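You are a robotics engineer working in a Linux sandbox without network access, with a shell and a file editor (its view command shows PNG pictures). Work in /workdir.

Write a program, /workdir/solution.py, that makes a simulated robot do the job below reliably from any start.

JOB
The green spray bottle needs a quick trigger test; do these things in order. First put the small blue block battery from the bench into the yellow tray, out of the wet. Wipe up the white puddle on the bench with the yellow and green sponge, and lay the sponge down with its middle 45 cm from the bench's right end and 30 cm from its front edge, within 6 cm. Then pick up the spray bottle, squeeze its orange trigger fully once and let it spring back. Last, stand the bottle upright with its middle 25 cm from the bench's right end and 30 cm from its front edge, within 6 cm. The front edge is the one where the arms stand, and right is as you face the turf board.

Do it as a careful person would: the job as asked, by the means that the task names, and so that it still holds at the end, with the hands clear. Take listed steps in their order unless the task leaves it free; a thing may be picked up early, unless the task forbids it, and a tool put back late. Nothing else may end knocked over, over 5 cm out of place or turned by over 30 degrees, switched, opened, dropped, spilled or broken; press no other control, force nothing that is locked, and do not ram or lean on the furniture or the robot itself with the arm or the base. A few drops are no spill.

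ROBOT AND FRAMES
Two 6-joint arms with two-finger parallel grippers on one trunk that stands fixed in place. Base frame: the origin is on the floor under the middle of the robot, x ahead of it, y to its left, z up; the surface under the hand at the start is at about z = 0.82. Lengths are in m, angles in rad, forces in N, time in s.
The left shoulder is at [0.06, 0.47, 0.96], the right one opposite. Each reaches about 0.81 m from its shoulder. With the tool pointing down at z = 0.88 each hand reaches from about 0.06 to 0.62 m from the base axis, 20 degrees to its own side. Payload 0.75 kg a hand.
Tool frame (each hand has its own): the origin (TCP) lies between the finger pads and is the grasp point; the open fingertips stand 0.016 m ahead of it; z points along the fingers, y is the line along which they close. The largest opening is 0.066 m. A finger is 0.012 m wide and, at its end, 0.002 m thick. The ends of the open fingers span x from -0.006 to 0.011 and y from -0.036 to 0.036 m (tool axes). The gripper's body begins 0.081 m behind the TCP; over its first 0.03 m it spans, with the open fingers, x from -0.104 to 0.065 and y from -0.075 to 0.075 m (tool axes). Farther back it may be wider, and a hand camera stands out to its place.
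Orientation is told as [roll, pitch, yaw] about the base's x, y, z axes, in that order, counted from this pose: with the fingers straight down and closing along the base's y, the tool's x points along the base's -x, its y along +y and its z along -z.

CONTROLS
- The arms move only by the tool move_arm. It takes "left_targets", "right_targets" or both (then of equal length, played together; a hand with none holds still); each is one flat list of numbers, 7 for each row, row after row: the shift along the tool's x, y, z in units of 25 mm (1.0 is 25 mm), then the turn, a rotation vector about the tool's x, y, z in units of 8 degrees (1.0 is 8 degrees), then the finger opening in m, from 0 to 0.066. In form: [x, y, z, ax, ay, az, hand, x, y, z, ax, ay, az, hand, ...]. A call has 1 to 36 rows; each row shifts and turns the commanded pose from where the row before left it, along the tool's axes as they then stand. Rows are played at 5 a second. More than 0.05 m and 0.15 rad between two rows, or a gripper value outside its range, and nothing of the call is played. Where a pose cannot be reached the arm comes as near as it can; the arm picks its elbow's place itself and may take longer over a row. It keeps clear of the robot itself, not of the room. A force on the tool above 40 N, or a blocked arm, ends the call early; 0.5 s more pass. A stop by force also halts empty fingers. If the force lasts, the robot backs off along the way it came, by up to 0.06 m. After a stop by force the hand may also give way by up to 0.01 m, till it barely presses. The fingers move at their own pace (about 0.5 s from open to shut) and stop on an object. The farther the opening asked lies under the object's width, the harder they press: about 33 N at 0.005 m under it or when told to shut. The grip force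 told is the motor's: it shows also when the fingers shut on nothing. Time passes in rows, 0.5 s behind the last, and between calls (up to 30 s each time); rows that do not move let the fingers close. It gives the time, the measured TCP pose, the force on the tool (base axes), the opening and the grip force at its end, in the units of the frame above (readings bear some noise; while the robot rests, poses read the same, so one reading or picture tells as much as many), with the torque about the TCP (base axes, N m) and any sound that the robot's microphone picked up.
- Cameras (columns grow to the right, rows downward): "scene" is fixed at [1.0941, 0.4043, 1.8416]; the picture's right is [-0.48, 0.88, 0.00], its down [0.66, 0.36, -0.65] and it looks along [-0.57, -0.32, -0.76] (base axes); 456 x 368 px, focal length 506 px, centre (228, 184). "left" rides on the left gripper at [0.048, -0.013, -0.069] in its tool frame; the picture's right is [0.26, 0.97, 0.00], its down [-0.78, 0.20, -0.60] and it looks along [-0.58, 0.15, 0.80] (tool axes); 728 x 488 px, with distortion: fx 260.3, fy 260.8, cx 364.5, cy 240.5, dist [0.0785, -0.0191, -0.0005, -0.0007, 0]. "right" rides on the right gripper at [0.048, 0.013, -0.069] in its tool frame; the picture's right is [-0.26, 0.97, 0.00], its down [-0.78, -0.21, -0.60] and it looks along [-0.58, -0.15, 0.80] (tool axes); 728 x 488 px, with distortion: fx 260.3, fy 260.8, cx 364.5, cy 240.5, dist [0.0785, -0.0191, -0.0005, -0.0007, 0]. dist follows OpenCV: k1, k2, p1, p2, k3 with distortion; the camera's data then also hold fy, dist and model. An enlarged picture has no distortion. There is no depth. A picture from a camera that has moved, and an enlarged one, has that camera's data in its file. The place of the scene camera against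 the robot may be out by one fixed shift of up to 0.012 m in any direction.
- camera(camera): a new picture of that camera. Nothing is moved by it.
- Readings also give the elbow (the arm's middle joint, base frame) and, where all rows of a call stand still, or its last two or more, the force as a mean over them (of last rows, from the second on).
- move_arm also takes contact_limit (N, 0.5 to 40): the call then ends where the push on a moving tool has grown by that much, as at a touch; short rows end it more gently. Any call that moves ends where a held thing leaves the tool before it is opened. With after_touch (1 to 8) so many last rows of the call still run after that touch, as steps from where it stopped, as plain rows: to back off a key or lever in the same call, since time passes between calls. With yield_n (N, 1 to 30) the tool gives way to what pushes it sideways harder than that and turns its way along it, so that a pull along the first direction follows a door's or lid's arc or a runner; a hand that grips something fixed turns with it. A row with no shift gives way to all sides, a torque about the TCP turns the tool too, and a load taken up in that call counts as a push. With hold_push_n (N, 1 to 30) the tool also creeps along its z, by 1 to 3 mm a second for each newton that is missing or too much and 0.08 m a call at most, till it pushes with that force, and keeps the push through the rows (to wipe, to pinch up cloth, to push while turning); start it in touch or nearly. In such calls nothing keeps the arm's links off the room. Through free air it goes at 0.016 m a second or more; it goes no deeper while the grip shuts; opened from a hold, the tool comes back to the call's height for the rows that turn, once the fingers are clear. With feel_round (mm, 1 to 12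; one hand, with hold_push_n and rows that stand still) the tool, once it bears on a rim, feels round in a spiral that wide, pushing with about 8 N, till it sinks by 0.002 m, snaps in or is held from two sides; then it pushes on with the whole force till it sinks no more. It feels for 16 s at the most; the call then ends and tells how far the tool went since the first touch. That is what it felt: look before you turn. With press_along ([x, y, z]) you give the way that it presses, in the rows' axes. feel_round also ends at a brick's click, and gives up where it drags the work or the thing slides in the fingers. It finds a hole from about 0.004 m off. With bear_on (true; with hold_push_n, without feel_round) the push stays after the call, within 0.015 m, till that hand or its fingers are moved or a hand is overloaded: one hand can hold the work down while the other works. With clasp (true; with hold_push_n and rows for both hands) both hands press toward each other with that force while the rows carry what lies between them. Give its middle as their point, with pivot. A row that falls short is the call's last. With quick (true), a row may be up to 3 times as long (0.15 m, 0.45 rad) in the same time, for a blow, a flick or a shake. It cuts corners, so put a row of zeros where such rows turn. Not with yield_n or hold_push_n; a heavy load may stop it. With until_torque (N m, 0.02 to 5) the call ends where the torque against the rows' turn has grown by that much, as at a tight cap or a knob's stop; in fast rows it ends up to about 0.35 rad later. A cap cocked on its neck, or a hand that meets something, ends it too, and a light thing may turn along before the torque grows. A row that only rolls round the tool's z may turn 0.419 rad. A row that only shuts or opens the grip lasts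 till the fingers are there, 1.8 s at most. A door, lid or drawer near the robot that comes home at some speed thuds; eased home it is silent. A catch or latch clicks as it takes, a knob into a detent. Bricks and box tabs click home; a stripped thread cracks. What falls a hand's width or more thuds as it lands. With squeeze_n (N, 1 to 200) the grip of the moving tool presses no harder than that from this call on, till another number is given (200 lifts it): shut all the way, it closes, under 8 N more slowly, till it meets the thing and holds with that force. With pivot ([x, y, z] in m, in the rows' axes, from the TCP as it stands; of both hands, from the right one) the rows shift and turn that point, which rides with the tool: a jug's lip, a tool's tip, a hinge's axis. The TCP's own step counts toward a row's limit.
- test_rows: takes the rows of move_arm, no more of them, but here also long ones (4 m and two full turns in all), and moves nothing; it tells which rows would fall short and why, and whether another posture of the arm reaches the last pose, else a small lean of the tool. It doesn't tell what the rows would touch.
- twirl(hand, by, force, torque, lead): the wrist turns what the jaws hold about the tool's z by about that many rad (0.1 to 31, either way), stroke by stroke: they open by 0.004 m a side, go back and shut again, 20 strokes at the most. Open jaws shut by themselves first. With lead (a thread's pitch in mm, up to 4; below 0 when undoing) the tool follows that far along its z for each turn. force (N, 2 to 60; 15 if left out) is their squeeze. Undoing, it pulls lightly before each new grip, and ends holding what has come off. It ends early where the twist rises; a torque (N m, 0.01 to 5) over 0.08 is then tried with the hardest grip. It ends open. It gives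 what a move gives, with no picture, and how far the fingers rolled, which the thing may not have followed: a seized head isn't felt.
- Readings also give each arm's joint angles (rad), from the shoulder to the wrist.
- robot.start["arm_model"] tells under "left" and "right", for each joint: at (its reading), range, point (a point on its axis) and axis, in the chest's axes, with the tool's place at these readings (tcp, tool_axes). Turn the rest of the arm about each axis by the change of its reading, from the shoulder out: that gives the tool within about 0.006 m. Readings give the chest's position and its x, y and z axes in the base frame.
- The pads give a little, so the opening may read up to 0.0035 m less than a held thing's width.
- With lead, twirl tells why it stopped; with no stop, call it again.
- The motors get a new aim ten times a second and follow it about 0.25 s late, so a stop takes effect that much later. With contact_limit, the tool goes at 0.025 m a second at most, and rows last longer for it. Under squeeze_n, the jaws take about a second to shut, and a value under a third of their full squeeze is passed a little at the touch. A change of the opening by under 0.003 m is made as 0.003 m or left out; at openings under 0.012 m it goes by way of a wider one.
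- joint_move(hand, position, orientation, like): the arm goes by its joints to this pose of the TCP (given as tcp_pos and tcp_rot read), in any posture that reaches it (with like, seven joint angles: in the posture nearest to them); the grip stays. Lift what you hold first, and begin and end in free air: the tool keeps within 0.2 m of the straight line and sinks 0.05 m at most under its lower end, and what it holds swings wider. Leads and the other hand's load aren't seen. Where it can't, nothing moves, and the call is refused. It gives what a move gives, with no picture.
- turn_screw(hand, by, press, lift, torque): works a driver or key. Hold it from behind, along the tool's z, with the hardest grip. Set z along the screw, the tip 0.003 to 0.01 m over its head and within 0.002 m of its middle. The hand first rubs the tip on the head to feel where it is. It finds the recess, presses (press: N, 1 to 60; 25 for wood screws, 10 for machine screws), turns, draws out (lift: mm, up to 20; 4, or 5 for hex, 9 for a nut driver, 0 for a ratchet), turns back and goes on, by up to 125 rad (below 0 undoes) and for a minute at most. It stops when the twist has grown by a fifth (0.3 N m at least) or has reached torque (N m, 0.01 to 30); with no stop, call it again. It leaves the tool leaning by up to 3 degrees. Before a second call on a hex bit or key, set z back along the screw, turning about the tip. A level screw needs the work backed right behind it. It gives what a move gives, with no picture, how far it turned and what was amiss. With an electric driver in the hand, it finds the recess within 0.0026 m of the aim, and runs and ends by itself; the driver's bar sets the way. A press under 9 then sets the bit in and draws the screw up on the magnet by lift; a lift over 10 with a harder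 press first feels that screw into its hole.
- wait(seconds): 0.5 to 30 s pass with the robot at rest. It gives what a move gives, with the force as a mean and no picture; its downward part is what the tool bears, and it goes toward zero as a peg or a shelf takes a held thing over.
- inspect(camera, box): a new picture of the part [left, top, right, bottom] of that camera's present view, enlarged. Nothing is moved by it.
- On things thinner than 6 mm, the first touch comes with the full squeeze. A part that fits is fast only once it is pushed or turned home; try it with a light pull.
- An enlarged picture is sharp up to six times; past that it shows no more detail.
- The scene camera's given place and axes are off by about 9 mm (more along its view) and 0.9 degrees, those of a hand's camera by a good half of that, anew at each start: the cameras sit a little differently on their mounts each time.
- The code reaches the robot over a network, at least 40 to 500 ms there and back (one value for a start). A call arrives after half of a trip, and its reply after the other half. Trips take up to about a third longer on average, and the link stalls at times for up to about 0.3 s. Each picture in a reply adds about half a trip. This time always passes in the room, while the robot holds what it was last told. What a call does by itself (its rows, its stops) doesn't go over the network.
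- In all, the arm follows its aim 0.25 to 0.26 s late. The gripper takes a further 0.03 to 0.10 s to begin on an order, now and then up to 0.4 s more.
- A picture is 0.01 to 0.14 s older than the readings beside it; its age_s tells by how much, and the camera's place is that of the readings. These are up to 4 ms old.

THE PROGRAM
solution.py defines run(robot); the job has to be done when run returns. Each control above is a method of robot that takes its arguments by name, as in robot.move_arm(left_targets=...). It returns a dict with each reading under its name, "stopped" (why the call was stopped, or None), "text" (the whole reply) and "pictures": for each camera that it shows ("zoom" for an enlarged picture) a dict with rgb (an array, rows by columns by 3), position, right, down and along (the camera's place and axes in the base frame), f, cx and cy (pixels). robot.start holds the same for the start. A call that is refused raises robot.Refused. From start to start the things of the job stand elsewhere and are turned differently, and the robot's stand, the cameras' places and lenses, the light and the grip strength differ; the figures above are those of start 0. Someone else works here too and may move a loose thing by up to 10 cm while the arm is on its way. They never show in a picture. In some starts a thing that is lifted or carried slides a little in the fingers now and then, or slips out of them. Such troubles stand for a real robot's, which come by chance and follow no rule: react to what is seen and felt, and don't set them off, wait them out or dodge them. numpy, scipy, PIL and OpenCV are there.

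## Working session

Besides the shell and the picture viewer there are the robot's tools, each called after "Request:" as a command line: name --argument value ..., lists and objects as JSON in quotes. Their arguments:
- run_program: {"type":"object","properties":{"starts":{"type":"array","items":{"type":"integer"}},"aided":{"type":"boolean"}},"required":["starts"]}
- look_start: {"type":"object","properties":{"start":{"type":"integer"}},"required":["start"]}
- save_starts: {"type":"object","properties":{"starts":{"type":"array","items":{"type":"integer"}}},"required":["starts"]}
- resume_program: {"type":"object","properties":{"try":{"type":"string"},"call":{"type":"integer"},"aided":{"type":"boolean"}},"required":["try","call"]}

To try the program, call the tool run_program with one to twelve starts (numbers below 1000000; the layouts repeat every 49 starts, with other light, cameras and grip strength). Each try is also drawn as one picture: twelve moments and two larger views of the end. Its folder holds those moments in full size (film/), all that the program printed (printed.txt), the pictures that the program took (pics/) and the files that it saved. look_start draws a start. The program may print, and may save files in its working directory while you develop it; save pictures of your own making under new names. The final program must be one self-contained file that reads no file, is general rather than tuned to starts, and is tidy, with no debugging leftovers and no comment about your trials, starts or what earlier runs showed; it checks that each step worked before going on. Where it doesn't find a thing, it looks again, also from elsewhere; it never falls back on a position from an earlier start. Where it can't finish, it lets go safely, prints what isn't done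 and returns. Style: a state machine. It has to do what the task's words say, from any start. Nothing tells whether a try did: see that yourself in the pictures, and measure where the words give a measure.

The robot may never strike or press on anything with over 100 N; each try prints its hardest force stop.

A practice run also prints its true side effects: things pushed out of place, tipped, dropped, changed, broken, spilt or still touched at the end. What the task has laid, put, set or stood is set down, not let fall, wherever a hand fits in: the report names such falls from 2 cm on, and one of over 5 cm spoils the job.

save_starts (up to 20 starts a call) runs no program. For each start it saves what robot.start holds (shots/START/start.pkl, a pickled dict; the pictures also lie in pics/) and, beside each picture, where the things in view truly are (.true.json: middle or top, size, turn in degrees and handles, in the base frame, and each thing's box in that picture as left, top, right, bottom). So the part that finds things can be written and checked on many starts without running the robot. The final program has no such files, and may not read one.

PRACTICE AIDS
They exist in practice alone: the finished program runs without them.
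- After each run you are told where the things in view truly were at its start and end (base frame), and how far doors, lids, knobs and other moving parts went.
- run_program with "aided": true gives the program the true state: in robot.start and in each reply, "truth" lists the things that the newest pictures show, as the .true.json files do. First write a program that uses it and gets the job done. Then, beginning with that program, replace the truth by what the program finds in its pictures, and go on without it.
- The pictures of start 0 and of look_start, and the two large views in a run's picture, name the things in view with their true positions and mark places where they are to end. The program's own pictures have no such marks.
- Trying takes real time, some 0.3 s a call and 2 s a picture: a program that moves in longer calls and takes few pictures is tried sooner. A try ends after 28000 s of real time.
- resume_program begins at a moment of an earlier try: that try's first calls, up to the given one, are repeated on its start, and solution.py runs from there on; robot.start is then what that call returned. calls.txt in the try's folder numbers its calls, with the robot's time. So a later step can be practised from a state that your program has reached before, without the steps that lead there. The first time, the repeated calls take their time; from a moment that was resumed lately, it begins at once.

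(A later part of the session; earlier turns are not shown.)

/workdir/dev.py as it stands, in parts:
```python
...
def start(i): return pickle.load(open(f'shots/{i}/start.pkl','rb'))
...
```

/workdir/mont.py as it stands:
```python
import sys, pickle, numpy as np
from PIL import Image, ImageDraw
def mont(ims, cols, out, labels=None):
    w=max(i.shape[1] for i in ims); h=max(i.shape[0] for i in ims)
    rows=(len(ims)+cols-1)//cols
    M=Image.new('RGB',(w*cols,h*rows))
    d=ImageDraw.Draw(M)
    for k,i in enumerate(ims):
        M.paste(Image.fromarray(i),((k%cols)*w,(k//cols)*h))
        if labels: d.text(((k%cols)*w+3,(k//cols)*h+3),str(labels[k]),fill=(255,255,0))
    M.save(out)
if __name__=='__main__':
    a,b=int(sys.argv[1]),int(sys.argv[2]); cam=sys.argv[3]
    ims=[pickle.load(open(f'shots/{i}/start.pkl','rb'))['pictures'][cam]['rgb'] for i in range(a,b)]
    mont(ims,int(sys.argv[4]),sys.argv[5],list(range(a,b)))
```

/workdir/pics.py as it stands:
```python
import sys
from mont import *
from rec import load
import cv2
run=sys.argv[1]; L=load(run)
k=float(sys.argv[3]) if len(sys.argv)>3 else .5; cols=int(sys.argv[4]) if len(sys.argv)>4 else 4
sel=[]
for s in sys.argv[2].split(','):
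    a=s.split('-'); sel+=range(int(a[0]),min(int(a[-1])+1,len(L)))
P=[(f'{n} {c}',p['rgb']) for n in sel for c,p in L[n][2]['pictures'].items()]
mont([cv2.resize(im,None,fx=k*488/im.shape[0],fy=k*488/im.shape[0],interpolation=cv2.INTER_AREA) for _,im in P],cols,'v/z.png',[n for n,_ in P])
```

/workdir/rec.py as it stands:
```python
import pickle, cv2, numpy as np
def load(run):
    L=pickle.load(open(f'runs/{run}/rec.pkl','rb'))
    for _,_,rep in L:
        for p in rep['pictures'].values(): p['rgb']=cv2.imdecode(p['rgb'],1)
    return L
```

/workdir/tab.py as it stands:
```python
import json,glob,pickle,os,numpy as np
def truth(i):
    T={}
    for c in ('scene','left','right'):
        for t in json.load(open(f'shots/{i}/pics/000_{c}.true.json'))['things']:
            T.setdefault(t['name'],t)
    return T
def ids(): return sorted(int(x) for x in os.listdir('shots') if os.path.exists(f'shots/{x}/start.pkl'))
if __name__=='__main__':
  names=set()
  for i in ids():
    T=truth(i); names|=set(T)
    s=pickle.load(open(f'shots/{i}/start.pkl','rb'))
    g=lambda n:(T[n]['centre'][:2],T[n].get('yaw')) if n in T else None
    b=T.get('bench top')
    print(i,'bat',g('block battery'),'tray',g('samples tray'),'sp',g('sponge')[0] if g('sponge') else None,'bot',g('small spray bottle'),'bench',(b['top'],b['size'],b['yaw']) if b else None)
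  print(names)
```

Request:
run_program --starts '[0,1,2,3,5,6]'

```text
start 0: the program ran to its end; ended at 299 s after 195 calls; force stops 0; side effects: none; picture: runs/016_start0/film.png
truly, at the start (base frame, m): block battery middle [0.632, 0.061, 0.828], turned -97.0 degrees; samples tray middle [0.559, 0.257, 0.84], turned 73.0 degrees; sponge middle [0.423, 0.25, 0.836]; bench top top [0.615, 0.37, 0.82], turned -90.0 degrees; small spray bottle trigger middle [0.407, -0.121, 1.0], turned to -0.0 degrees (shut 0.0, open 20.0); small spray bottle middle [0.377, -0.113, 0.932], turned 166.0 degrees; barbed joiner middle [0.52, 0.238, 0.831], turned 81.0 degrees; barbed elbow middle [0.57, 0.214, 0.831], turned 73.0 degrees; barbed end stop middle [0.543, 0.303, 0.831], turned 63.0 degrees; barbed tee middle [0.589, 0.277, 0.831], turned 73.0 degrees; pipe offcut middle [0.412, 0.45, 0.828], turned -90.0 degrees
truly, at the end (base frame, m): block battery middle [0.558, 0.245, 0.831], turned -106.0 degrees; samples tray middle [0.56, 0.256, 0.84], turned 73.0 degrees; sponge middle [0.545, 0.05, 0.836]; bench top top [0.615, 0.37, 0.82], turned -90.0 degrees; small spray bottle trigger middle [0.573, -0.133, 1.0], turned to -0.0 degrees (shut 0.0, open 20.0); small spray bottle middle [0.546, -0.148, 0.932], turned -151.0 degrees; barbed joiner middle [0.521, 0.237, 0.831], turned 81.0 degrees; barbed end stop middle [0.544, 0.302, 0.831], turned 63.0 degrees; barbed elbow middle [0.571, 0.213, 0.831], turned 73.0 degrees; barbed tee middle [0.591, 0.276, 0.831], turned 73.0 degrees; catch cup middle [0.737, 0.24, 0.868], turned -90.0 degrees; catch cup middle [0.727, 0.14, 0.868], turned -90.0 degrees; catch cup middle [0.732,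 0.34, 0.868], turned -90.0 degrees; pipe offcut middle [0.412, 0.45, 0.828], turned -90.0 degrees; sprinkler cap with the green nozzle middle [0.742, 0.035, 0.911], turned -90.0 degrees; sprinkler riser with the green nozzle middle [0.742, 0.035, 0.882], slid to -0.0 (shut 0.0, open 0.045)
truly, parts that move: small spray bottle trigger turns from 0 (shut) to 20 (open) degrees: -0 at the start, -0 to 20 on the way, -0 at the end; sprinkler riser with the brown nozzle slides from 0 (shut) to 80 (open) mm: -0 at the start, -0 to -0 on the way, -0 at the end; sprinkler riser with the green nozzle slides from 0 (shut) to 45 (open) mm: -0 at the start, -0 to -0 on the way, -0 at the end; drip line bleed lever turns from 0 (shut) to 90 (open) degrees: 0 at the start, 0 to 0 on the way, 0 at the end; blue tap lever turns from 0 (shut) to 90 (open) degrees: 0 at the start, 0 to 0 on the way, 0 at the end
pick_sponge: the left arm stopped: stopped in row 2 (left hand): the held thing left the tool; the commanded pose is now the measured one
pick_sponge: the left arm stopped: stopped in row 3 (left hand): the held thing left the tool; the commanded pose is now the measured one
finish: the left arm stopped: out of reach

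start 1: the program ran to its end; ended at 332 s after 214 calls; force stops 0; side effects: sponge was laid on the spill, not wiped over it; picture: runs/016_start1/film.png
truly, at the start (base frame, m): block battery middle [0.57, 0.2, 0.828], turned 7.0 degrees; samples tray middle [0.521, 0.311, 0.84], turned 174.0 degrees; sponge middle [0.284, 0.145, 0.836]; bench top top [0.615, 0.37, 0.82], turned -90.0 degrees; small spray bottle trigger middle [0.432, -0.28, 1.0], turned to -0.0 degrees (shut 0.0, open 20.0); small spray bottle middle [0.455, -0.259, 0.932], turned 43.0 degrees; measuring jug middle [0.36, 0.685, 0.892], turned -90.0 degrees; insulating tape middle [0.545, 0.685, 0.829], turned -90.0 degrees; cross screwdriver middle [0.545, 0.87, 0.835], turned -86.0 degrees; pipe offcut middle [0.38, 0.45, 0.828], turned -90.0 degrees; filter head middle [0.7, -0.13, 0.917], turned -90.0 degrees; station module middle [0.656, 0.73, 0.837], turned -93.0 degrees; sprinkler cap with the brown nozzle middle [0.705, -0.035, 0.946], turned -90.0 degrees; station module middle [0.668, 0.794, 0.837], turned -76.0 degrees; station module middle [0.653, 0.86, 0.837], turned -96.0 degrees; filter bowl middle [0.7, -0.13, 0.861], turned -90.0 degrees
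truly, at the end (base frame, m): block battery middle [0.551, 0.333, 0.839], turned 8.0 degrees; samples tray middle [0.53, 0.322, 0.84], turned 178.0 degrees; sponge middle [0.284, 0.145, 0.836]; bench top top [0.615, 0.37, 0.82], turned -90.0 degrees; small spray bottle trigger middle [0.432, -0.28, 1.0], turned to -0.0 degrees (shut 0.0, open 20.0); small spray bottle middle [0.455, -0.259, 0.932], turned 43.0 degrees; pipe offcut middle [0.38, 0.45, 0.828], turned -90.0 degrees; barbed tee middle [0.489, 0.35, 0.831], turned 165.0 degrees; barbed end stop middle [0.487, 0.293, 0.831], turned 168.0 degrees; barbed joiner middle [0.556, 0.289, 0.831], turned -177.0 degrees; barbed elbow middle [0.578, 0.352, 0.831], turned -167.0 degrees
truly, parts that move: small spray bottle trigger turns from 0 (shut) to 20 (open) degrees: -0 at the start, -0 to -0 on the way, -0 at the end; sprinkler riser with the brown nozzle slides from 0 (shut) to 80 (open) mm: -0 at the start, -0 to -0 on the way, -0 at the end; sprinkler riser with the green nozzle slides from 0 (shut) to 45 (open) mm: -0 at the start, -0 to -0 on the way, -0 at the end
stow_battery: the tray is not in sight
stow_battery: the tray is not in sight
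stow_battery: the tray is not in sight
pick_battery: the battery is not in sight
pick_battery: the battery is not in sight
pick_battery: the battery is not in sight
pick_battery: the battery is not in sight
pick_battery: the battery is not in sight
pick_battery: the battery is not in sight
pick_battery: the battery is not in sight
not done: put the battery into the tray
not done: wipe up the puddle
not done: lay the sponge in its place
not done: squeeze the trigger
not done: stand the bottle in its place

start 2: the program ran to its end; ended at 209 s after 135 calls; force stops 0; side effects: none; picture: runs/016_start2/film.png
truly, at the start (base frame, m): block battery middle [0.59, 0.165, 0.828], turned -96.0 degrees; samples tray middle [0.557, 0.315, 0.84], turned -78.0 degrees; sponge middle [0.397, 0.197, 0.836]; bench top top [0.615, 0.37, 0.82], turned -90.0 degrees; small spray bottle middle [0.279, -0.199, 0.932], turned 10.0 degrees; barbed tee middle [0.541, 0.283, 0.831], turned -78.0 degrees; barbed elbow middle [0.527, 0.347, 0.831], turned -78.0 degrees; barbed end stop middle [0.594, 0.283, 0.831], turned -88.0 degrees; pipe offcut middle [0.405, 0.45, 0.828], turned -90.0 degrees; barbed joiner middle [0.582, 0.351, 0.831], turned -70.0 degrees; catch cup middle [0.72, 0.14, 0.868], turned -90.0 degrees; filter head middle [0.725, -0.13, 0.917], turned -90.0 degrees; catch cup middle [0.73, 0.24, 0.868], turned -90.0 degrees; sprinkler cap with the brown nozzle middle [0.73, -0.035, 0.946], turned -90.0 degrees; sprinkler riser with the brown nozzle middle [0.73, -0.035, 0.9], slid to -0.0 (shut 0.0, open 0.08); sprinkler cap with the green nozzle middle [0.735, 0.035, 0.911], turned -90.0 degrees
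truly, at the end (base frame, m): block battery middle [0.552, 0.32, 0.831], turned -78.0 degrees; samples tray middle [0.558, 0.315, 0.84], turned -78.0 degrees; sponge middle [0.541, 0.041, 0.836]; bench top top [0.615, 0.37, 0.82], turned -90.0 degrees; small spray bottle trigger middle [0.584, -0.14, 1.0], turned to -0.0 degrees (shut 0.0, open 20.0); small spray bottle middle [0.558, -0.156, 0.932], turned -150.0 degrees; pipe offcut middle [0.405, 0.45, 0.828], turned -90.0 degrees; barbed elbow middle [0.526, 0.346, 0.831], turned -83.0 degrees; measuring jug middle [0.36, 0.685, 0.892], turned -90.0 degrees; barbed tee middle [0.54, 0.283, 0.831], turned -72.0 degrees; barbed joiner middle [0.583, 0.351, 0.831], turned -70.0 degrees; barbed end stop middle [0.595, 0.283, 0.831], turned -88.0 degrees
truly, parts that move: sprinkler riser with the brown nozzle slides from 0 (shut) to 80 (open) mm: -0 at the start, -0 to -0 on the way, -0 at the end; sprinkler riser with the green nozzle slides from 0 (shut) to 45 (open) mm: -0 at the start, -0 to -0 on the way, -0 at the end; small spray bottle trigger turns from 0 (shut) to 20 (open) degrees: -0 at the start, -0 to 20 on the way, -0 at the end; drip line bleed lever turns from 0 (shut) to 90 (open) degrees: 0 at the start, 0 to 0 on the way, 0 at the end; blue tap lever turns from 0 (shut) to 90 (open) degrees: 0 at the start, 0 to 0 on the way, 0 at the end

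start 3: the program ran to its end; ended at 225 s after 139 calls; force stops 0; side effects: none; picture: runs/016_start3/film.png
truly, at the start (base frame, m): block battery middle [0.65, 0.142, 0.828], turned 159.0 degrees; samples tray middle [0.583, 0.437, 0.84], turned 77.0 degrees; sponge middle [0.355, 0.33, 0.836]; bench top top [0.615, 0.47, 0.82], turned -90.0 degrees; small spray bottle trigger middle [0.328, -0.122, 1.0], turned to -0.0 degrees (shut 0.0, open 20.0); small spray bottle middle [0.326, -0.153, 0.932], turned -94.0 degrees; barbed joiner middle [0.545, 0.415, 0.831], turned 85.0 degrees; barbed elbow middle [0.597, 0.395, 0.831], turned 77.0 degrees; pipe offcut middle [0.392, 0.55, 0.828], turned -90.0 degrees; barbed end stop middle [0.563, 0.481, 0.831], turned 67.0 degrees; catch cup middle [0.707, 0.24, 0.868], turned -90.0 degrees; sprinkler cap with the green nozzle middle [0.722, 0.135, 0.911], turned -90.0 degrees; sprinkler cap with the brown nozzle middle [0.717, 0.065, 0.946], turned -90.0 degrees; barbed tee middle [0.612, 0.459, 0.831], turned 77.0 degrees; sprinkler riser with the green nozzle middle [0.722, 0.135, 0.882], slid to -0.0 (shut 0.0, open 0.045); catch cup middle [0.717, 0.34, 0.868], turned -90.0 degrees
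truly, at the end (base frame, m): block battery middle [0.575, 0.424, 0.831], turned 151.0 degrees; samples tray middle [0.584, 0.437, 0.84], turned 77.0 degrees; sponge middle [0.543, 0.147, 0.836]; bench top top [0.615, 0.47, 0.82], turned -90.0 degrees; small spray bottle trigger middle [0.569, -0.027, 1.0], turned to -0.0 degrees (shut 0.0, open 20.0); small spray bottle middle [0.547, -0.049, 0.933], turned -135.0 degrees; sprinkler cap with the green nozzle middle [0.722, 0.135, 0.911], turned -90.0 degrees; catch cup middle [0.707, 0.24, 0.868], turned -90.0 degrees; barbed elbow middle [0.598, 0.395, 0.831], turned 77.0 degrees; barbed joiner middle [0.546, 0.415, 0.831], turned 84.0 degrees; sprinkler cap with the brown nozzle middle [0.717, 0.065, 0.946], turned -90.0 degrees; sprinkler riser with the green nozzle middle [0.722, 0.135, 0.882], slid to -0.0 (shut 0.0, open 0.045); catch cup middle [0.717, 0.34, 0.868], turned -90.0 degrees; short pop-up sprinkler middle [0.722, 0.135, 0.862], turned -90.0 degrees; sprinkler riser with the brown nozzle middle [0.717, 0.065, 0.9], slid to -0.0 (shut 0.0, open 0.08); tall pop-up sprinkler middle [0.717, 0.065, 0.88], turned -90.0 degrees
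truly, parts that move: small spray bottle trigger turns from 0 (shut) to 20 (open) degrees: -0 at the start, -0 to 20 on the way, -0 at the end; sprinkler riser with the green nozzle slides from 0 (shut) to 45 (open) mm: -0 at the start, -0 to -0 on the way, -0 at the end; sprinkler riser with the brown nozzle slides from 0 (shut) to 80 (open) mm: -0 at the start, -0 to -0 on the way, -0 at the end; drip line bleed lever turns from 0 (shut) to 90 (open) degrees: 0 at the start, 0 to 0 on the way, 0 at the end; blue tap lever turns from 0 (shut) to 90 (open) degrees: 0 at the start, 0 to 0 on the way, 0 at the end
finish: the left arm stopped: out of reach

start 5: the program ran to its end; ended at 408 s after 251 calls; force stops 0; side effects: spray tipped; sponge was laid on the spill, not wiped over it; picture: runs/016_start5/film.png
truly, at the start (base frame, m): block battery middle [0.56, -0.015, 0.828], turned -95.0 degrees; samples tray middle [0.515, 0.26, 0.84], turned 57.0 degrees; sponge middle [0.321, 0.198, 0.836]; bench top top [0.565, 0.37, 0.82], turned -90.0 degrees; small spray bottle trigger middle [0.317, -0.141, 1.0], turned to -0.0 degrees (shut 0.0, open 20.0); small spray bottle middle [0.347, -0.149, 0.932], turned -15.0 degrees; barbed joiner middle [0.472, 0.252, 0.831], turned 65.0 degrees; barbed elbow middle [0.514, 0.216, 0.831], turned 57.0 degrees; filter head middle [0.669, -0.13, 0.917], turned -90.0 degrees; sprinkler cap with the brown nozzle middle [0.674, -0.035, 0.946], turned -90.0 degrees; sprinkler riser with the brown nozzle middle [0.674, -0.035, 0.9], slid to -0.0 (shut 0.0, open 0.08); filter bowl middle [0.669, -0.13, 0.861], turned -90.0 degrees; tall pop-up sprinkler middle [0.674, -0.035, 0.88], turned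 -90.0 degrees; barbed end stop middle [0.512, 0.309, 0.831], turned 47.0 degrees; barbed tee middle [0.55, 0.271, 0.831], turned 57.0 degrees; sprinkler cap with the green nozzle middle [0.679, 0.035, 0.911], turned -90.0 degrees
truly, at the end (base frame, m): block battery middle [0.56, -0.015, 0.828], turned -95.0 degrees; samples tray middle [0.515, 0.26, 0.84], turned 57.0 degrees; sponge middle [0.321, 0.198, 0.836]; bench top top [0.565, 0.37, 0.82], turned -90.0 degrees; small spray bottle trigger middle [0.263, -0.401, 0.835], turned to -0.0 degrees (shut 0.0, open 20.0); small spray bottle middle [0.276, -0.328, 0.842], turned 14.0 degrees; pipe offcut middle [0.349, 0.45, 0.828], turned -90.0 degrees; measuring jug middle [0.31, 0.685, 0.892], turned -90.0 degrees; barbed joiner middle [0.472, 0.252, 0.831], turned 65.0 degrees; barbed end stop middle [0.512, 0.309, 0.831], turned 47.0 degrees; barbed elbow middle [0.514, 0.216, 0.831], turned 57.0 degrees; barbed tee middle [0.55, 0.271, 0.831], turned 57.0 degrees
truly, parts that move: small spray bottle trigger turns from 0 (shut) to 20 (open) degrees: -0 at the start, -0 to -0 on the way, -0 at the end; sprinkler riser with the brown nozzle slides from 0 (shut) to 80 (open) mm: -0 at the start, -0 to -0 on the way, -0 at the end; sprinkler riser with the green nozzle slides from 0 (shut) to 45 (open) mm: -0 at the start, -0 to -0 on the way, -0 at the end
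survey: not everything has been found
survey: not everything has been found
survey: not everything has been found
survey: not everything has been found
survey: not everything has been found
survey: not everything has been found
survey: not everything has been found
survey: not everything has been found
survey: not everything has been found
survey: not everything has been found
not done: put the battery into the tray
not done: wipe up the puddle
not done: lay the sponge in its place
not done: squeeze the trigger
not done: stand the bottle in its place

start 6: the program ran to its end; ended at 301 s after 167 calls; force stops 8, the hardest at 40 N; side effects: spray tipped; sponge was laid on the spill, not wiped over it; picture: runs/016_start6/film.png
truly, at the start (base frame, m): block battery middle [0.585, -0.003, 0.828], turned -122.0 degrees; samples tray middle [0.579, 0.31, 0.84], turned -151.0 degrees; sponge middle [0.364, 0.223, 0.836]; bench top top [0.615, 0.37, 0.82], turned -90.0 degrees; small spray bottle trigger middle [0.342, -0.124, 1.0], turned to -0.0 degrees (shut 0.0, open 20.0); small spray bottle middle [0.373, -0.123, 0.932], turned 2.0 degrees; barbed end stop middle [0.559, 0.265, 0.831], turned -161.0 degrees; barbed tee middle [0.543, 0.316, 0.831], turned -151.0 degrees; pipe offcut middle [0.405, 0.45, 0.828], turned -90.0 degrees; barbed joiner middle [0.621, 0.297, 0.831], turned -143.0 degrees; filter head middle [0.725, -0.13, 0.917], turned -90.0 degrees; barbed elbow middle [0.601, 0.348, 0.831], turned -151.0 degrees; sprinkler cap with the brown nozzle middle [0.73, -0.035, 0.946], turned -90.0 degrees; sprinkler riser with the brown nozzle middle [0.73, -0.035, 0.9], slid to -0.0 (shut 0.0, open 0.08); catch cup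 middle [0.72, 0.14, 0.868], turned -90.0 degrees; filter bowl middle [0.725, -0.13, 0.861], turned -90.0 degrees
truly, at the end (base frame, m): block battery middle [0.4, 0.126, 0.828], turned -141.0 degrees; samples tray middle [0.579, 0.31, 0.84], turned -151.0 degrees; sponge middle [0.364, 0.223, 0.836]; bench top top [0.615, 0.37, 0.82], turned -90.0 degrees; small spray bottle trigger middle [0.292, 0.076, 0.836], turned to -0.0 degrees (shut 0.0, open 20.0); small spray bottle middle [0.261, 0.009, 0.842], turned 179.0 degrees; pipe offcut middle [0.405, 0.45, 0.828], turned -90.0 degrees; measuring jug middle [0.36, 0.685, 0.892], turned -90.0 degrees; barbed tee middle [0.543, 0.316, 0.831], turned -151.0 degrees; barbed end stop middle [0.559, 0.265, 0.831], turned -161.0 degrees; barbed elbow middle [0.601, 0.348, 0.831], turned -151.0 degrees
truly, parts that move: small spray bottle trigger turns from 0 (shut) to 20 (open) degrees: -0 at the start, -0 to -0 on the way, -0 at the end; sprinkler riser with the brown nozzle slides from 0 (shut) to 80 (open) mm: -0 at the start, -0 to -0 on the way, -0 at the end; sprinkler riser with the green nozzle slides from 0 (shut) to 45 (open) mm: -0 at the start, -0 to -0 on the way, -0 at the end
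pick_battery: the left arm stopped: stopped in row 3 (left hand): the force on the tool passed its limit at 40 N (the readings are from after the stop); the commanded pose is now the measured one
stow_battery: the left arm stopped: stopped in row 2 (left hand): the force on the tool passed its limit at 40 N (the readings are from after the stop); the commanded pose is now the measured one
pick_battery: the left arm stopped: stopped in row 5 (left hand): the force on the tool passed its limit at 40 N (the readings are from after the stop); the commanded pose is now the measured one
put_by: the left arm stopped: stopped in row 3 (left hand): the force on the tool passed its limit at 40 N (the readings are from after the stop); the commanded pose is now the measured one
put_by: the left arm stopped: stopped in row 1 (left hand): the force on the tool passed its limit at 40 N (the readings are from after the stop); the commanded pose is now the measured one
put_by: the left arm stopped: stopped in row 2 (left hand): the force on the tool passed its limit at 40 N (the readings are from after the stop); the commanded pose is now the measured one
put_by: the left arm stopped: stopped in row 2 (left hand): the force on the tool passed its limit at 40 N (the readings are from after the stop); the commanded pose is now the measured one
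pick_battery: the left arm stopped: stopped in row 2 (left hand): the force on the tool passed its limit at 40 N (the readings are from after the stop); the commanded pose is now the measured one
hand_on: the battery is not in sight
recover: the right arm stopped: out of reach
survey: not everything has been found
not done: put the battery into the tray
not done: wipe up the puddle
not done: lay the sponge in its place
not done: squeeze the trigger
not done: stand the bottle in its place
```

```bash
cd /workdir && head -16 runs/016_start5/log.txt | cut -c1-260; echo; head -24 runs/016_start6/log.txt | cut -c1-260; python3 -c "
from dev import *
for i in (5,6): s=start(i); print(s['right_tcp_pos'],s['right_tcp_rot'])"; python3 pics.py 016_start5 0-12 0.5 4
```

```text
  #1 2.9 l 10  [0.271, 0.3977, 1.1189] F [9.9, -4.4, 8.0] w 0.066 0.0 
  #2 5.5 r 9  [0.2546, -0.3311, 1.1005] F [8.5, 7.9, 6.6] w 0.066 0.0 
  #3 camera {'camera': 'right'}
  #4 8.6 r 8  [0.4199, -0.2201, 1.1424] F [-15.4, -8.7, -11.8] w 0.066 0.1 
  #5 camera {'camera': 'right'}
  #6 11.1 r 5  [0.2961, -0.1413, 1.1373] F [9.4, 11.4, 6.8] w 0.066 0.0 
  #7 camera {'camera': 'right'}
  #8 14.4 r 9  [0.2718, -0.4004, 1.121] F [8.5, 5.0, 6.5] w 0.066 0.0 
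  #9 16.7 l 7  [0.2562, 0.2029, 1.1036] F [-7.8, 10.9, -10.8] w 0.066 0.0 
  #10 camera {'camera': 'left'}
  #11 20.0 l 9  [0.5097, 0.243, 1.0628] F [-25.5, 12.7, -13.7] w 0.066 0.1 
  #12 camera {'camera': 'left'}
survey {'battery': [0.563, -0.012, 173.411], 'tray': [0.515, 0.262, 57.283], 'sponge': [0.323, 0.2, 57.974]} [2, 3, 2, 0] None None False [[-0.001, -2.7, -2.5, 1.4, True], [0.0036, -1.1, 1.1, -0.1, True]]
  #13 camera {'camera': 'scene'}
survey {'battery': [0.564, -0.014, 173.436], 'tray': [0.518, 0.261, 57.016], 'sponge': [0.324, 0.2, 57.722]} [2, 3, 2, 0] None None False [[-0.0011, -2.7, -2.5, 1.3, True], [0.0034, -1.1, 0.6, -0.4, True]]
  #14 24.0 l 10  [0.273, 0.3995, 1.1175] F [8.6, -4.3, 7.3] w 0.066 0.0 

  #1 2.9 l 10  [0.2734, 0.3977, 1.1208] F [10.6, -4.4, 9.1] w 0.066 0.1 
  #2 5.4 r 8  [0.2492, -0.3336, 1.1005] F [8.3, 6.7, 5.9] w 0.066 0.1 
  #3 camera {'camera': 'right'}
  #4 8.7 r 8  [0.4227, -0.221, 1.1401] F [-13.1, -8.4, -12.3] w 0.066 0.0 
  #5 camera {'camera': 'right'}
  #6 11.6 r 6  [0.3458, -0.0822, 1.1064] F [-15.3, -20.6, -13.7] w 0.066 0.0 
  #7 camera {'camera': 'right'}
  #8 15.4 r 11  [0.2732, -0.3966, 1.1189] F [8.7, 4.5, 7.2] w 0.066 0.0 
  #9 17.7 l 7  [0.2585, 0.2029, 1.1022] F [-7.5, 11.6, -10.7] w 0.066 0.1 
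  #10 camera {'camera': 'left'}
  #11 21.4 l 9  [0.5052, 0.2426, 1.0597] F [-26.1, 12.7, -13.6] w 0.066 0.0 
  #12 camera {'camera': 'left'}
survey {'battery': [0.588, -0.001, 149.068], 'tray': [0.584, 0.31, 28.849], 'sponge': [0.366, 0.224, 22.773], 'bottle': [0.383, -0.121, -177.609]} [4, 3, 2, 4] 0.242 -0.402 (412, [0.383, 0.002]) [[0.003, -1.0, -0.9, 0.5, True], [0.0029, 0.8, 0.5, -1.6, True]]
  #13 24.1 l 6  [0.5789, 0.3211, 0.9609] F [1.3, 0.1, 5.0] w 0.066 0.1 
  #14 camera {'camera': 'left'}
locate tray [0.579 0.309] moved [-4.9 -1.3] 0.045 score 11.0 err [-0.9 -0.9  2.5] [ 0.1  1.1 -1.6]
battery plan left 43.1 az180 ln35
  #15 28.5 l 11  [0.5591, 0.0193, 0.9264] F [-21.5, 21.3, -1.8] w 0.05 0.1 
  #16 camera {'camera': 'left'}
locate battery [ 0.583 -0.011] moved [ -5.2 -10. ] -1.5 score 9.5 err [-0.884 -0.863  0.863] [ 0.3  0.4 -1.6]
  #17 31.8 l 9  [0.5725, -0.0052, 0.8667] F [-25.9, 27.1, -0.4] w 0.05 0.0 
  #18 camera {'camera': 'left'}
locate battery [ 0.583 -0.01 ] moved [0.658 0.789] -0.516 score 10.5 err [-0.884 -0.863  0.584] [ 0.9  0.8 -1.6]
  #19 34.8 l 8  [0.5807, -0.0088, 0.8413] F [-13.7, 12.8, 2.8] w 0.05 0.0 
[0.3983, -0.1278, 1.0451] [-0.009, 0.011, 0.0]
[0.3318, -0.1229, 1.046] [-0.009, 0.007, 0.002]
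```

View /workdir/v/z.png

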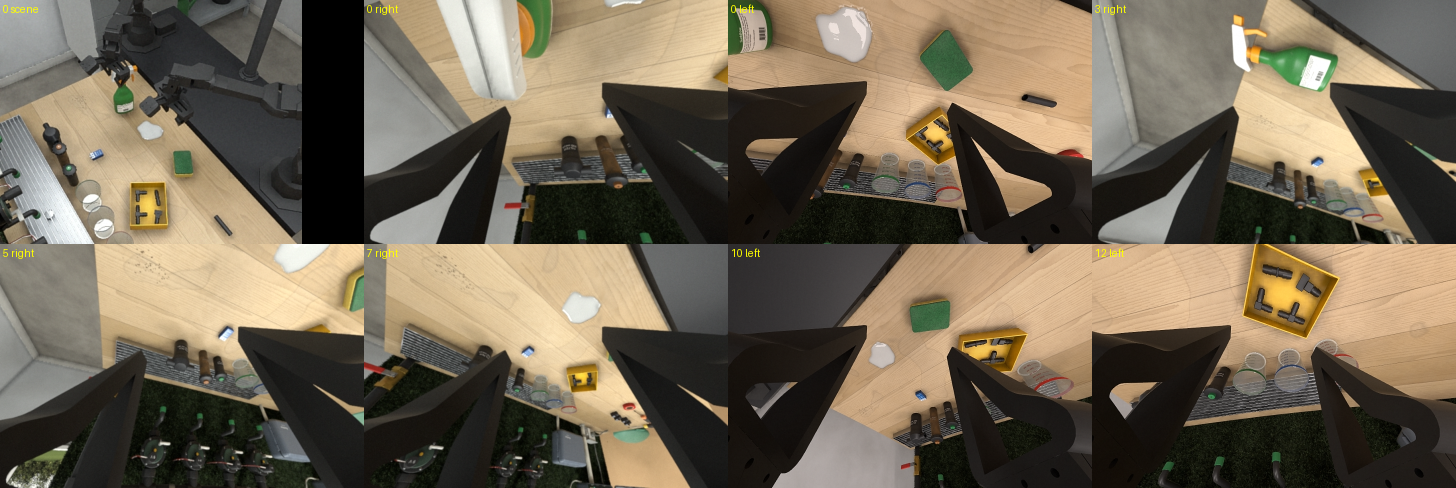

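```bash
cd /workdir && sed -n 24,75p runs/016_start6/log.txt | cut -c1-170; cat > t18.py <<'EOF'
from dev import *
import glob
rows=[]
for d in sorted(glob.glob('runs/01[5-9]*'))+sorted(glob.glob('runs/0[2-9]*')):
    L=pickle.load(open(d+'/rec.pkl','rb'))
    for n,(name,kw,rep) in enumerate(L):
        if name!='move_arm': continue
        h='left' if 'left_targets' in kw else 'right'
        q=rep[h+'_joint angles']; F=np.array(rep[h+'_ft_force'])
        rows.append((d[5:],h,q[3],np.linalg.norm(F),'force' in (rep['stopped'] or ''),q[5]))
for d in sorted(set(r[0] for r in rows)):
    o=[]
    for a,b in ((0,.4),(.4,.55),(.55,.7),(.7,.85),(.85,1.0),(1.0,1.2),(1.2,1.5)):
        f=[r for r in rows if r[0]==d and a<=r[2]<b and r[1]=='left']
        o.append(f'{a}: {max(r[3] for r in f):.0f}{"*"*sum(r[4] for r in f)}' if f else f'{a}: -')
    print(d,'  '.join(o))
EOF
python3 t18.py
```

```text
  #19 34.8 l 8  [0.5807, -0.0088, 0.8413] F [-13.7, 12.8, 2.8] w 0.05 0.0 
  #20 36.5 l 3  [0.5828, -0.009, 0.8421] F [-14.3, 13.7, -1.7] w 0.05 0.1 ['stops so far: 1, the hardest at 40 N', 'stopped in row 3 (left hand): the force on the tool pa
SETBACK pick_battery the left arm stopped: stopped in row 3 (left hand): the force on the tool passed its limit at 40 N (the readings are from after the stop); the comman
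  #21 38.2 l 3  [0.5828, -0.0092, 0.8423] F [-2.0, 0.7, -0.7] w 0.066 0.0 ['stops so far: 1, the hardest at 40 N']
  #22 40.2 l 6  [0.5687, 0.0012, 0.8815] F [26.8, -25.5, -3.1] w 0.066 0.1 ['stops so far: 1, the hardest at 40 N']
  #23 44.9 l 19  [0.2701, 0.4022, 1.1149] F [2.5, -3.2, -5.2] w 0.066 0.0 ['stops so far: 1, the hardest at 40 N']
  #24 46.7 r 5  [0.2438, -0.3357, 1.0974] F [-6.6, -5.4, -8.8] w 0.066 0.2 ['stops so far: 1, the hardest at 40 N']
  #25 camera {'camera': 'right'}
  #26 50.0 r 8  [0.4435, -0.209, 1.0831] F [-14.1, -8.6, -7.1] w 0.066 0.0 ['stops so far: 1, the hardest at 40 N']
  #27 camera {'camera': 'right'}
  #28 53.0 r 6  [0.3466, -0.0809, 1.1007] F [-15.5, -20.2, -13.9] w 0.066 0.2 ['stops so far: 1, the hardest at 40 N']
  #29 camera {'camera': 'right'}
  #30 56.8 r 11  [0.2735, -0.3969, 1.1152] F [9.1, 4.9, 7.1] w 0.066 0.1 ['stops so far: 1, the hardest at 40 N']
  #31 59.0 l 7  [0.2539, 0.2061, 1.0959] F [-6.7, 10.7, -11.5] w 0.066 0.1 ['stops so far: 1, the hardest at 40 N']
  #32 camera {'camera': 'left'}
  #33 62.6 l 9  [0.5036, 0.2466, 1.0645] F [-25.3, 11.6, -14.1] w 0.066 0.1 ['stops so far: 1, the hardest at 40 N']
  #34 camera {'camera': 'left'}
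survey {'battery': [0.587, 0.001, 149.117], 'tray': [0.582, 0.312, 28.7], 'sponge': [0.364, 0.225, 22.729], 'bottle': [0.383, -0.12, -177.471]} [4, 3, 2, 4] 0.242 -0.402 
battery plan left 43.0 az180 ln35
  #35 66.6 l 9  [0.5602, 0.0229, 0.9321] F [-20.1, 20.6, -2.9] w 0.05 0.0 ['stops so far: 1, the hardest at 40 N']
  #36 camera {'camera': 'left'}
locate battery [ 0.582 -0.009] moved [-4.9 -9.7] -1.8 score 9.2 err [-1.5 -1.1  1.3] [ 0.9 -0.  -1.7]
  #37 69.9 l 9  [0.575, -0.0024, 0.879] F [-25.5, 26.1, -1.7] w 0.05 0.0 ['stops so far: 1, the hardest at 40 N']
  #38 camera {'camera': 'left'}
locate battery [ 0.583 -0.01 ] moved [ 0.589 -0.935] -0.617 score 10.4 err [-1.5 -1.1 -0.1] [ 1.4 -0.  -1.7]
  #39 73.3 l 10  [0.5826, -0.0063, 0.8465] F [-16.7, 15.8, 1.3] w 0.05 0.0 ['stops so far: 1, the hardest at 40 N']
  #40 74.8 l 3  [0.5819, -0.0055, 0.8452] F [-0.6, 1.6, 3.3] w 0.05 0.1 ['stops so far: 1, the hardest at 40 N']
  #41 76.2 l 3  [0.5811, -0.0072, 0.8452] F [-11.3, 9.9, 3.3] w 0.05 0.0 ['stops so far: 1, the hardest at 40 N']
  #42 77.8 l 3  [0.5814, -0.0084, 0.8453] F [-26.3, 25.5, 0.3] w 0.025 33.0 ['stops so far: 1, the hardest at 40 N']
  #43 80.1 l 6  [0.5824, -0.0079, 0.8743] F [12.5, -11.1, -5.6] w 0.025 33.0 ['stops so far: 1, the hardest at 40 N']
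  #44 camera {'camera': 'left'}
in hand battery 0.989 [ 0.1 -1.6 -1.2] [-0.56  -0.328 -0.606]
tray plan 15.0 [0.009 0.002 0.027] az-74 ln35
  #45 82.0 l 20  [0.582, -0.0066, 0.8824] F [-25.9, 26.1, -1.4] w 0.025 33.3 ['stops so far: 2, the hardest at 40 N', 'stopped in row 2 (left hand): the force on the tool
SETBACK stow_battery the left arm stopped: stopped in row 2 (left hand): the force on the tool passed its limit at 40 N (the readings are from after the stop); the comman
  #46 83.3 l 2  [0.5813, -0.0075, 0.8679] F [12.3, -11.2, 4.0] w 0.025 33.0 ['stops so far: 2, the hardest at 40 N']
  #47 camera {'camera': 'left'}
in hand battery 0.989 [ 0.039 -0.166 -0.038] [-0.584 -0.188 -0.146]
  #48 85.5 l 4  [0.5815, -0.0078, 0.8551] F [10.8, -10.9, 3.7] w 0.025 33.2 ['stops so far: 2, the hardest at 40 N']
  #49 87.2 l 4  [0.5816, -0.0062, 0.8451] F [-28.0, 26.5, 2.6] w 0.025 33.1 ['stops so far: 2, the hardest at 40 N']
  #50 88.6 l 3  [0.583, -0.0061, 0.8454] F [-20.7, 18.1, 5.9] w 0.025 32.8 ['stops so far: 2, the hardest at 40 N']
  #51 90.2 l 4  [0.5846, -0.0075, 0.8446] F [8.1, -6.8, 9.9] w 0.025 33.1 ['stops so far: 2, the hardest at 40 N']
  #52 92.7 l 3  [0.5852, -0.0073, 0.8451] F [-6.8, 7.7, 0.2] w 0.066 0.0 ['stops so far: 2, the hardest at 40 N']
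  #53 95.6 l 10  [0.5876, -0.0069, 0.9221] F [-13.6, 12.4, -6.8] w 0.066 0.1 ['stops so far: 2, the hardest at 40 N']
  #54 camera {'camera': 'left'}
locate battery [ 0.585 -0.008] moved [2.8 1.1] 1.6 score 5.4 err [-1.5 -1.1  0.3] [ 1.4  0.  -1.7]
  #55 100.9 l 19  [0.2728, 0.3997, 1.1167] F [8.1, -3.8, 3.6] w 0.066 0.1 ['stops so far: 2, the hardest at 40 N']
  #56 102.8 r 5  [0.244, -0.3359, 1.0977] F [-6.9, -5.8, -9.7] w 0.066 0.1 ['stops so far: 2, the hardest at 40 N']
  #57 camera {'camera': 'right'}
  #58 106.0 r 8  [0.4416, -0.2061, 1.0818] F [-14.3, -8.3, -6.9] w 0.066 0.0 ['stops so far: 2, the hardest at 40 N']
  #59 camera {'camera': 'right'}
  #60 108.9 r 6  [0.3476, -0.083, 1.0981] F [-14.8, -20.4, -13.8] w 0.066 0.0 ['stops so far: 2, the hardest at 40 N']
015_start4 0: -  0.4: -  0.55: -  0.7: 26  0.85: 32  1.0: 29  1.2: 24
016_start0 0: 13  0.4: -  0.55: 37  0.7: 28  0.85: 27  1.0: 24  1.2: 23
016_start1 0: -  0.4: -  0.55: -  0.7: -  0.85: 23  1.0: 25  1.2: 21
016_start2 0: -  0.4: -  0.55: -  0.7: -  0.85: 27  1.0: 29  1.2: 23
016_start3 0: 13  0.4: -  0.55: 31  0.7: 28  0.85: 25  1.0: 22  1.2: 18
016_start5 0: -  0.4: -  0.55: 32  0.7: 32  0.85: -  1.0: -  1.2: 22
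016_start6 0: -  0.4: 20  0.55: 39*******  0.7: 39*  0.85: 30  1.0: -  1.2: 21
```

```bash
cd /workdir && grep -n -A26 "battery plan right" runs/016_start6/log.txt | sed "s/\['stops so far[^]]*\]//" | cut -c1-150; echo; grep -B7 -m2 "SETBACK" runs/016_start0/log.txt | cut -c1-170; tail -8 runs/016_start0/log.txt | cut -c1-400;  echo; grep -B5 -m1 "SETBACK" runs/016_start1/log.txt | cut -c1-170; grep -B1 SETBACK runs/016_start1/log.txt | grep camera | cut -c1-7 | tr '\n' ' '
```

```text
136:battery plan right 52.3 az-90 ln35
137-  #105 186.3 l 18  [0.5577, 0.0208, 0.9093] F [-27.5, 23.6, -3.9] w 0.05 0.1 
138-SETBACK pick_battery the left arm stopped: stopped in row 2 (left hand): the force on the tool passed its limit at 40 N (the readings are from aft
139-  #106 187.9 l 3  [0.558, 0.0208, 0.9088] F [-25.0, 23.5, -3.3] w 0.066 0.1 
140-  #107 189.8 l 5  [0.547, 0.0308, 0.9355] F [-2.3, 2.2, -9.3] w 0.066 0.1 
141-  #108 194.0 l 17  [0.2751, 0.3998, 1.117] F [10.0, -3.5, 8.0] w 0.066 0.1 
142-  #109 195.9 r 5  [0.2457, -0.3338, 1.0932] F [-7.1, -5.8, -8.3] w 0.066 0.1 
143-  #110 camera {'camera': 'right'}
144-  #111 199.1 r 8  [0.4451, -0.2044, 1.0751] F [-14.4, -8.8, -7.1] w 0.066 0.1 
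145-  #112 camera {'camera': 'right'}
146-  #113 202.1 r 6  [0.3463, -0.0784, 1.0925] F [-15.0, -20.8, -14.8] w 0.066 0.0 
147-  #114 camera {'camera': 'right'}
148-  #115 205.9 r 11  [0.276, -0.395, 1.1098] F [10.5, 4.6, 6.8] w 0.066 0.0 
149-  #116 208.2 l 7  [0.2547, 0.2047, 1.0912] F [-7.4, 11.3, -10.9] w 0.066 0.0 
150-  #117 camera {'camera': 'left'}
151-  #118 211.7 l 9  [0.5043, 0.2447, 1.0574] F [-23.9, 12.9, -13.9] w 0.066 0.1 
152-  #119 camera {'camera': 'left'}
153-survey {'battery': [0.63, -0.067, 136.439], 'tray': [0.582, 0.312, 28.892], 'sponge': [0.364, 0.224, -157.183], 'bottle': [0.384, -0.121, -177.465
154:battery plan right 53.0 az-90 ln35
155-  #120 215.4 l 10  [0.2754, 0.4003, 1.1148] F [8.7, -4.4, 8.0] w 0.066 0.0 
156-  #121 220.1 r 18  [0.6034, -0.088, 0.9072] F [-22.8, -14.2, -0.8] w 0.066 0.1 
157-  #122 camera {'camera': 'right'}
158-locate battery [ 0.633 -0.067] moved [ 2.4 -0.3] -1.4 score 9.8 err [2.3 1.2 2.9] [-0.  -1.4  1. ]
159-  #123 223.0 r 7  [0.6193, -0.0723, 0.8461] F [-10.8, -7.9, 3.6] w 0.066 0.1 
160-  #124 camera {'camera': 'right'}
161-locate battery [ 0.633 -0.069] moved [ 0.3 -1.7] -0.094 score 10.9 err [2.3 1.2 1. ] [ 0.5 -2.2  1. ]
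162-  #125 225.2 r 4  [0.6276, -0.0678, 0.839] F [-27.5, -17.8, 12.9] w 0.066 0.0 
163-  #126 226.8 r 4  [0.6304, -0.0672, 0.8391] F [27.4, 18.4, 1.6] w 0.066 0.0 
164-  #127 228.5 r 4  [0.633, -0.0694, 0.8388] F [28.6, 19.3, -1.1] w 0.066 0.1 
165-  #128 230.1 r 3  [0.6332, -0.0707, 0.839] F [7.2, 6.8, -0.3] w 0.047 33.2 
166-  #129 232.2 r 6  [0.6406, -0.0652, 0.8902] F [-24.3, -14.8, -2.6] w 0.047 33.3 
167-  #130 camera {'camera': 'right'}
168-in hand battery 0.951 [ 0.419 -0.763 -0.863] [ 0.215 -0.562  0.318]
169-  #131 237.9 r 20  [0.4005, 0.1202, 0.8487] F [-14.1, -25.5, 1.5] w 0.047 33.6 
170-  #132 camera {'camera': 'right'}
171-in hand battery 0.992 [ 0.054 -0.013  0.127] [-0.163  0.075 -0.088]
172-  #133 239.9 r 3  [0.4015, 0.1262, 0.8485] F [16.2, 32.2, -5.0] w 0.047 33.1 
173-  #134 241.4 r 3  [0.405, 0.1281, 0.8588] F [16.9, 32.2, -5.4] w 0.047 33.3 
174-  #135 243.0 r 4  [0.406, 0.1298, 0.8679] F [13.8, 27.6, -5.4] w 0.047 32.5 
175-  #136 245.6 r 9  [0.4059, 0.1261, 0.8615] F [15.3, 32.1, -4.3] w 0.047 33.3 
176-  #137 247.3 r 3  [0.4055, 0.1261, 0.8629] F [11.8, 22.5, -4.7] w 0.066 0.0 
177-  #138 249.9 r 9  [0.411, 0.1405, 0.9889] F [-9.2, -17.4, -2.0] w 0.066 0.1 
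178-  #139 camera {'camera': 'right'}
179-SETBACK hand_on the battery is not in sight
180-  #140 252.1 r 4  [0.4036, 0.1316, 1.0002] F [-0.7, -2.7, -5.3] w 0.066 0.0 ['right hand out of reach, approached as far as the arm can: row 4 (ro

  #46 67.5 l 5  [0.4233, 0.2522, 0.864] F [3.4, 0.8, 6.2] w 0.066 0.0 
  #47 68.9 l 4  [0.4175, 0.2519, 0.8639] F [14.9, -3.7, -4.1] w 0.066 0.1 
  #48 70.5 l 5  [0.416, 0.2514, 0.8529] F [3.9, 0.8, 6.9] w 0.066 0.1 
  #49 camera {'camera': 'left'}
sponge entry 0.703 [-1.3 -3.6  2. ] [ 1.3 -2.3 -0.3]
  #50 72.6 l 6  [0.4122, 0.251, 0.844] F [14.3, -3.9, -5.4] w 0.066 0.0 
  #51 74.3 l 3  [0.4126, 0.249, 0.8464] F [-0.7, -0.4, 0.1] w 0.037 7.9 ['stopped in row 2 (left hand): the held thing left the tool; the commanded pose is now the measur
SETBACK pick_sponge the left arm stopped: stopped in row 2 (left hand): the held thing left the tool; the commanded pose is now the measured one
--
  #72 107.7 l 5  [0.4162, 0.2488, 0.8643] F [1.5, -0.2, 5.7] w 0.066 0.0 
  #73 109.1 l 4  [0.4112, 0.247, 0.8643] F [14.3, -3.7, -4.8] w 0.066 0.1 
  #74 110.8 l 5  [0.4085, 0.2476, 0.8526] F [5.5, -0.4, 6.8] w 0.066 0.3 
  #75 camera {'camera': 'left'}
sponge entry 0.733 [ 1.2 -3.6  2.7] [ 1.4 -1.2 -0.9]
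  #76 112.8 l 6  [0.4054, 0.2463, 0.8446] F [13.3, -4.0, -5.9] w 0.066 0.3 
  #77 114.4 l 3  [0.4056, 0.2456, 0.8454] F [-0.1, -1.1, 1.5] w 0.044 5.1 ['stopped in row 3 (left hand): the held thing left the tool; the commanded pose is now the meas
SETBACK pick_sponge the left arm stopped: stopped in row 3 (left hand): the held thing left the tool; the commanded pose is now the measured one
  #191 293.9 l 7  [0.2542, 0.2075, 1.09] F [-6.9, 10.1, -8.7] w 0.066 0.0 
  #192 camera {'camera': 'left'}
  #193 296.8 l 9  [0.5015, 0.2442, 1.05] F [-21.9, 11.3, -11.4] w 0.066 0.1 
  #194 camera {'camera': 'left'}
survey {'tray': [0.562, 0.258, 72.686], 'sponge': [0.548, 0.05, 136.764], 'bottle': [0.543, -0.152, 29.696]} [3, 3, 4] 0.242 -0.402 (416, [0.385, 0.0]) [[0.002, 2.4, 0.9, -0.7, True], [0.0056, -2.8, 2.6, 1.2, True]]
  #195 298.8 l 5  [0.5024, 0.2431, 1.0983] F [-10.4, 5.8, -5.0] w 0.066 0.1 ['left hand out of reach, approached as far as the arm can: row 5 (row 5: joint 5 at its end (1 is at the shoulder); short by 0.005 m and 0.0 rad)']
SETBACK finish the left arm stopped: out of reach
cpu 20.2

  #23 35.7 l 17  [0.5274, 0.3163, 0.9219] F [-16.6, 2.1, -1.3] w 0.051 32.9 
  #24 camera {'camera': 'left'}
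locate tray [0.521 0.316] moved [-1.6  1.9] 3.3 score 4.8 err [-0.7 -1.2  1.6] [-0.3 -1.5  0.6]
  #25 37.8 l 6  [0.5288, 0.3202, 0.8878] F [2.1, -0.7, 4.9] w 0.051 32.5 
  #26 camera {'camera': 'left'}
SETBACK stow_battery the tray is not in sight
  #26 c   #57 c   #91 c   #115    #131    #147    #163    #179    #195    #211  
```

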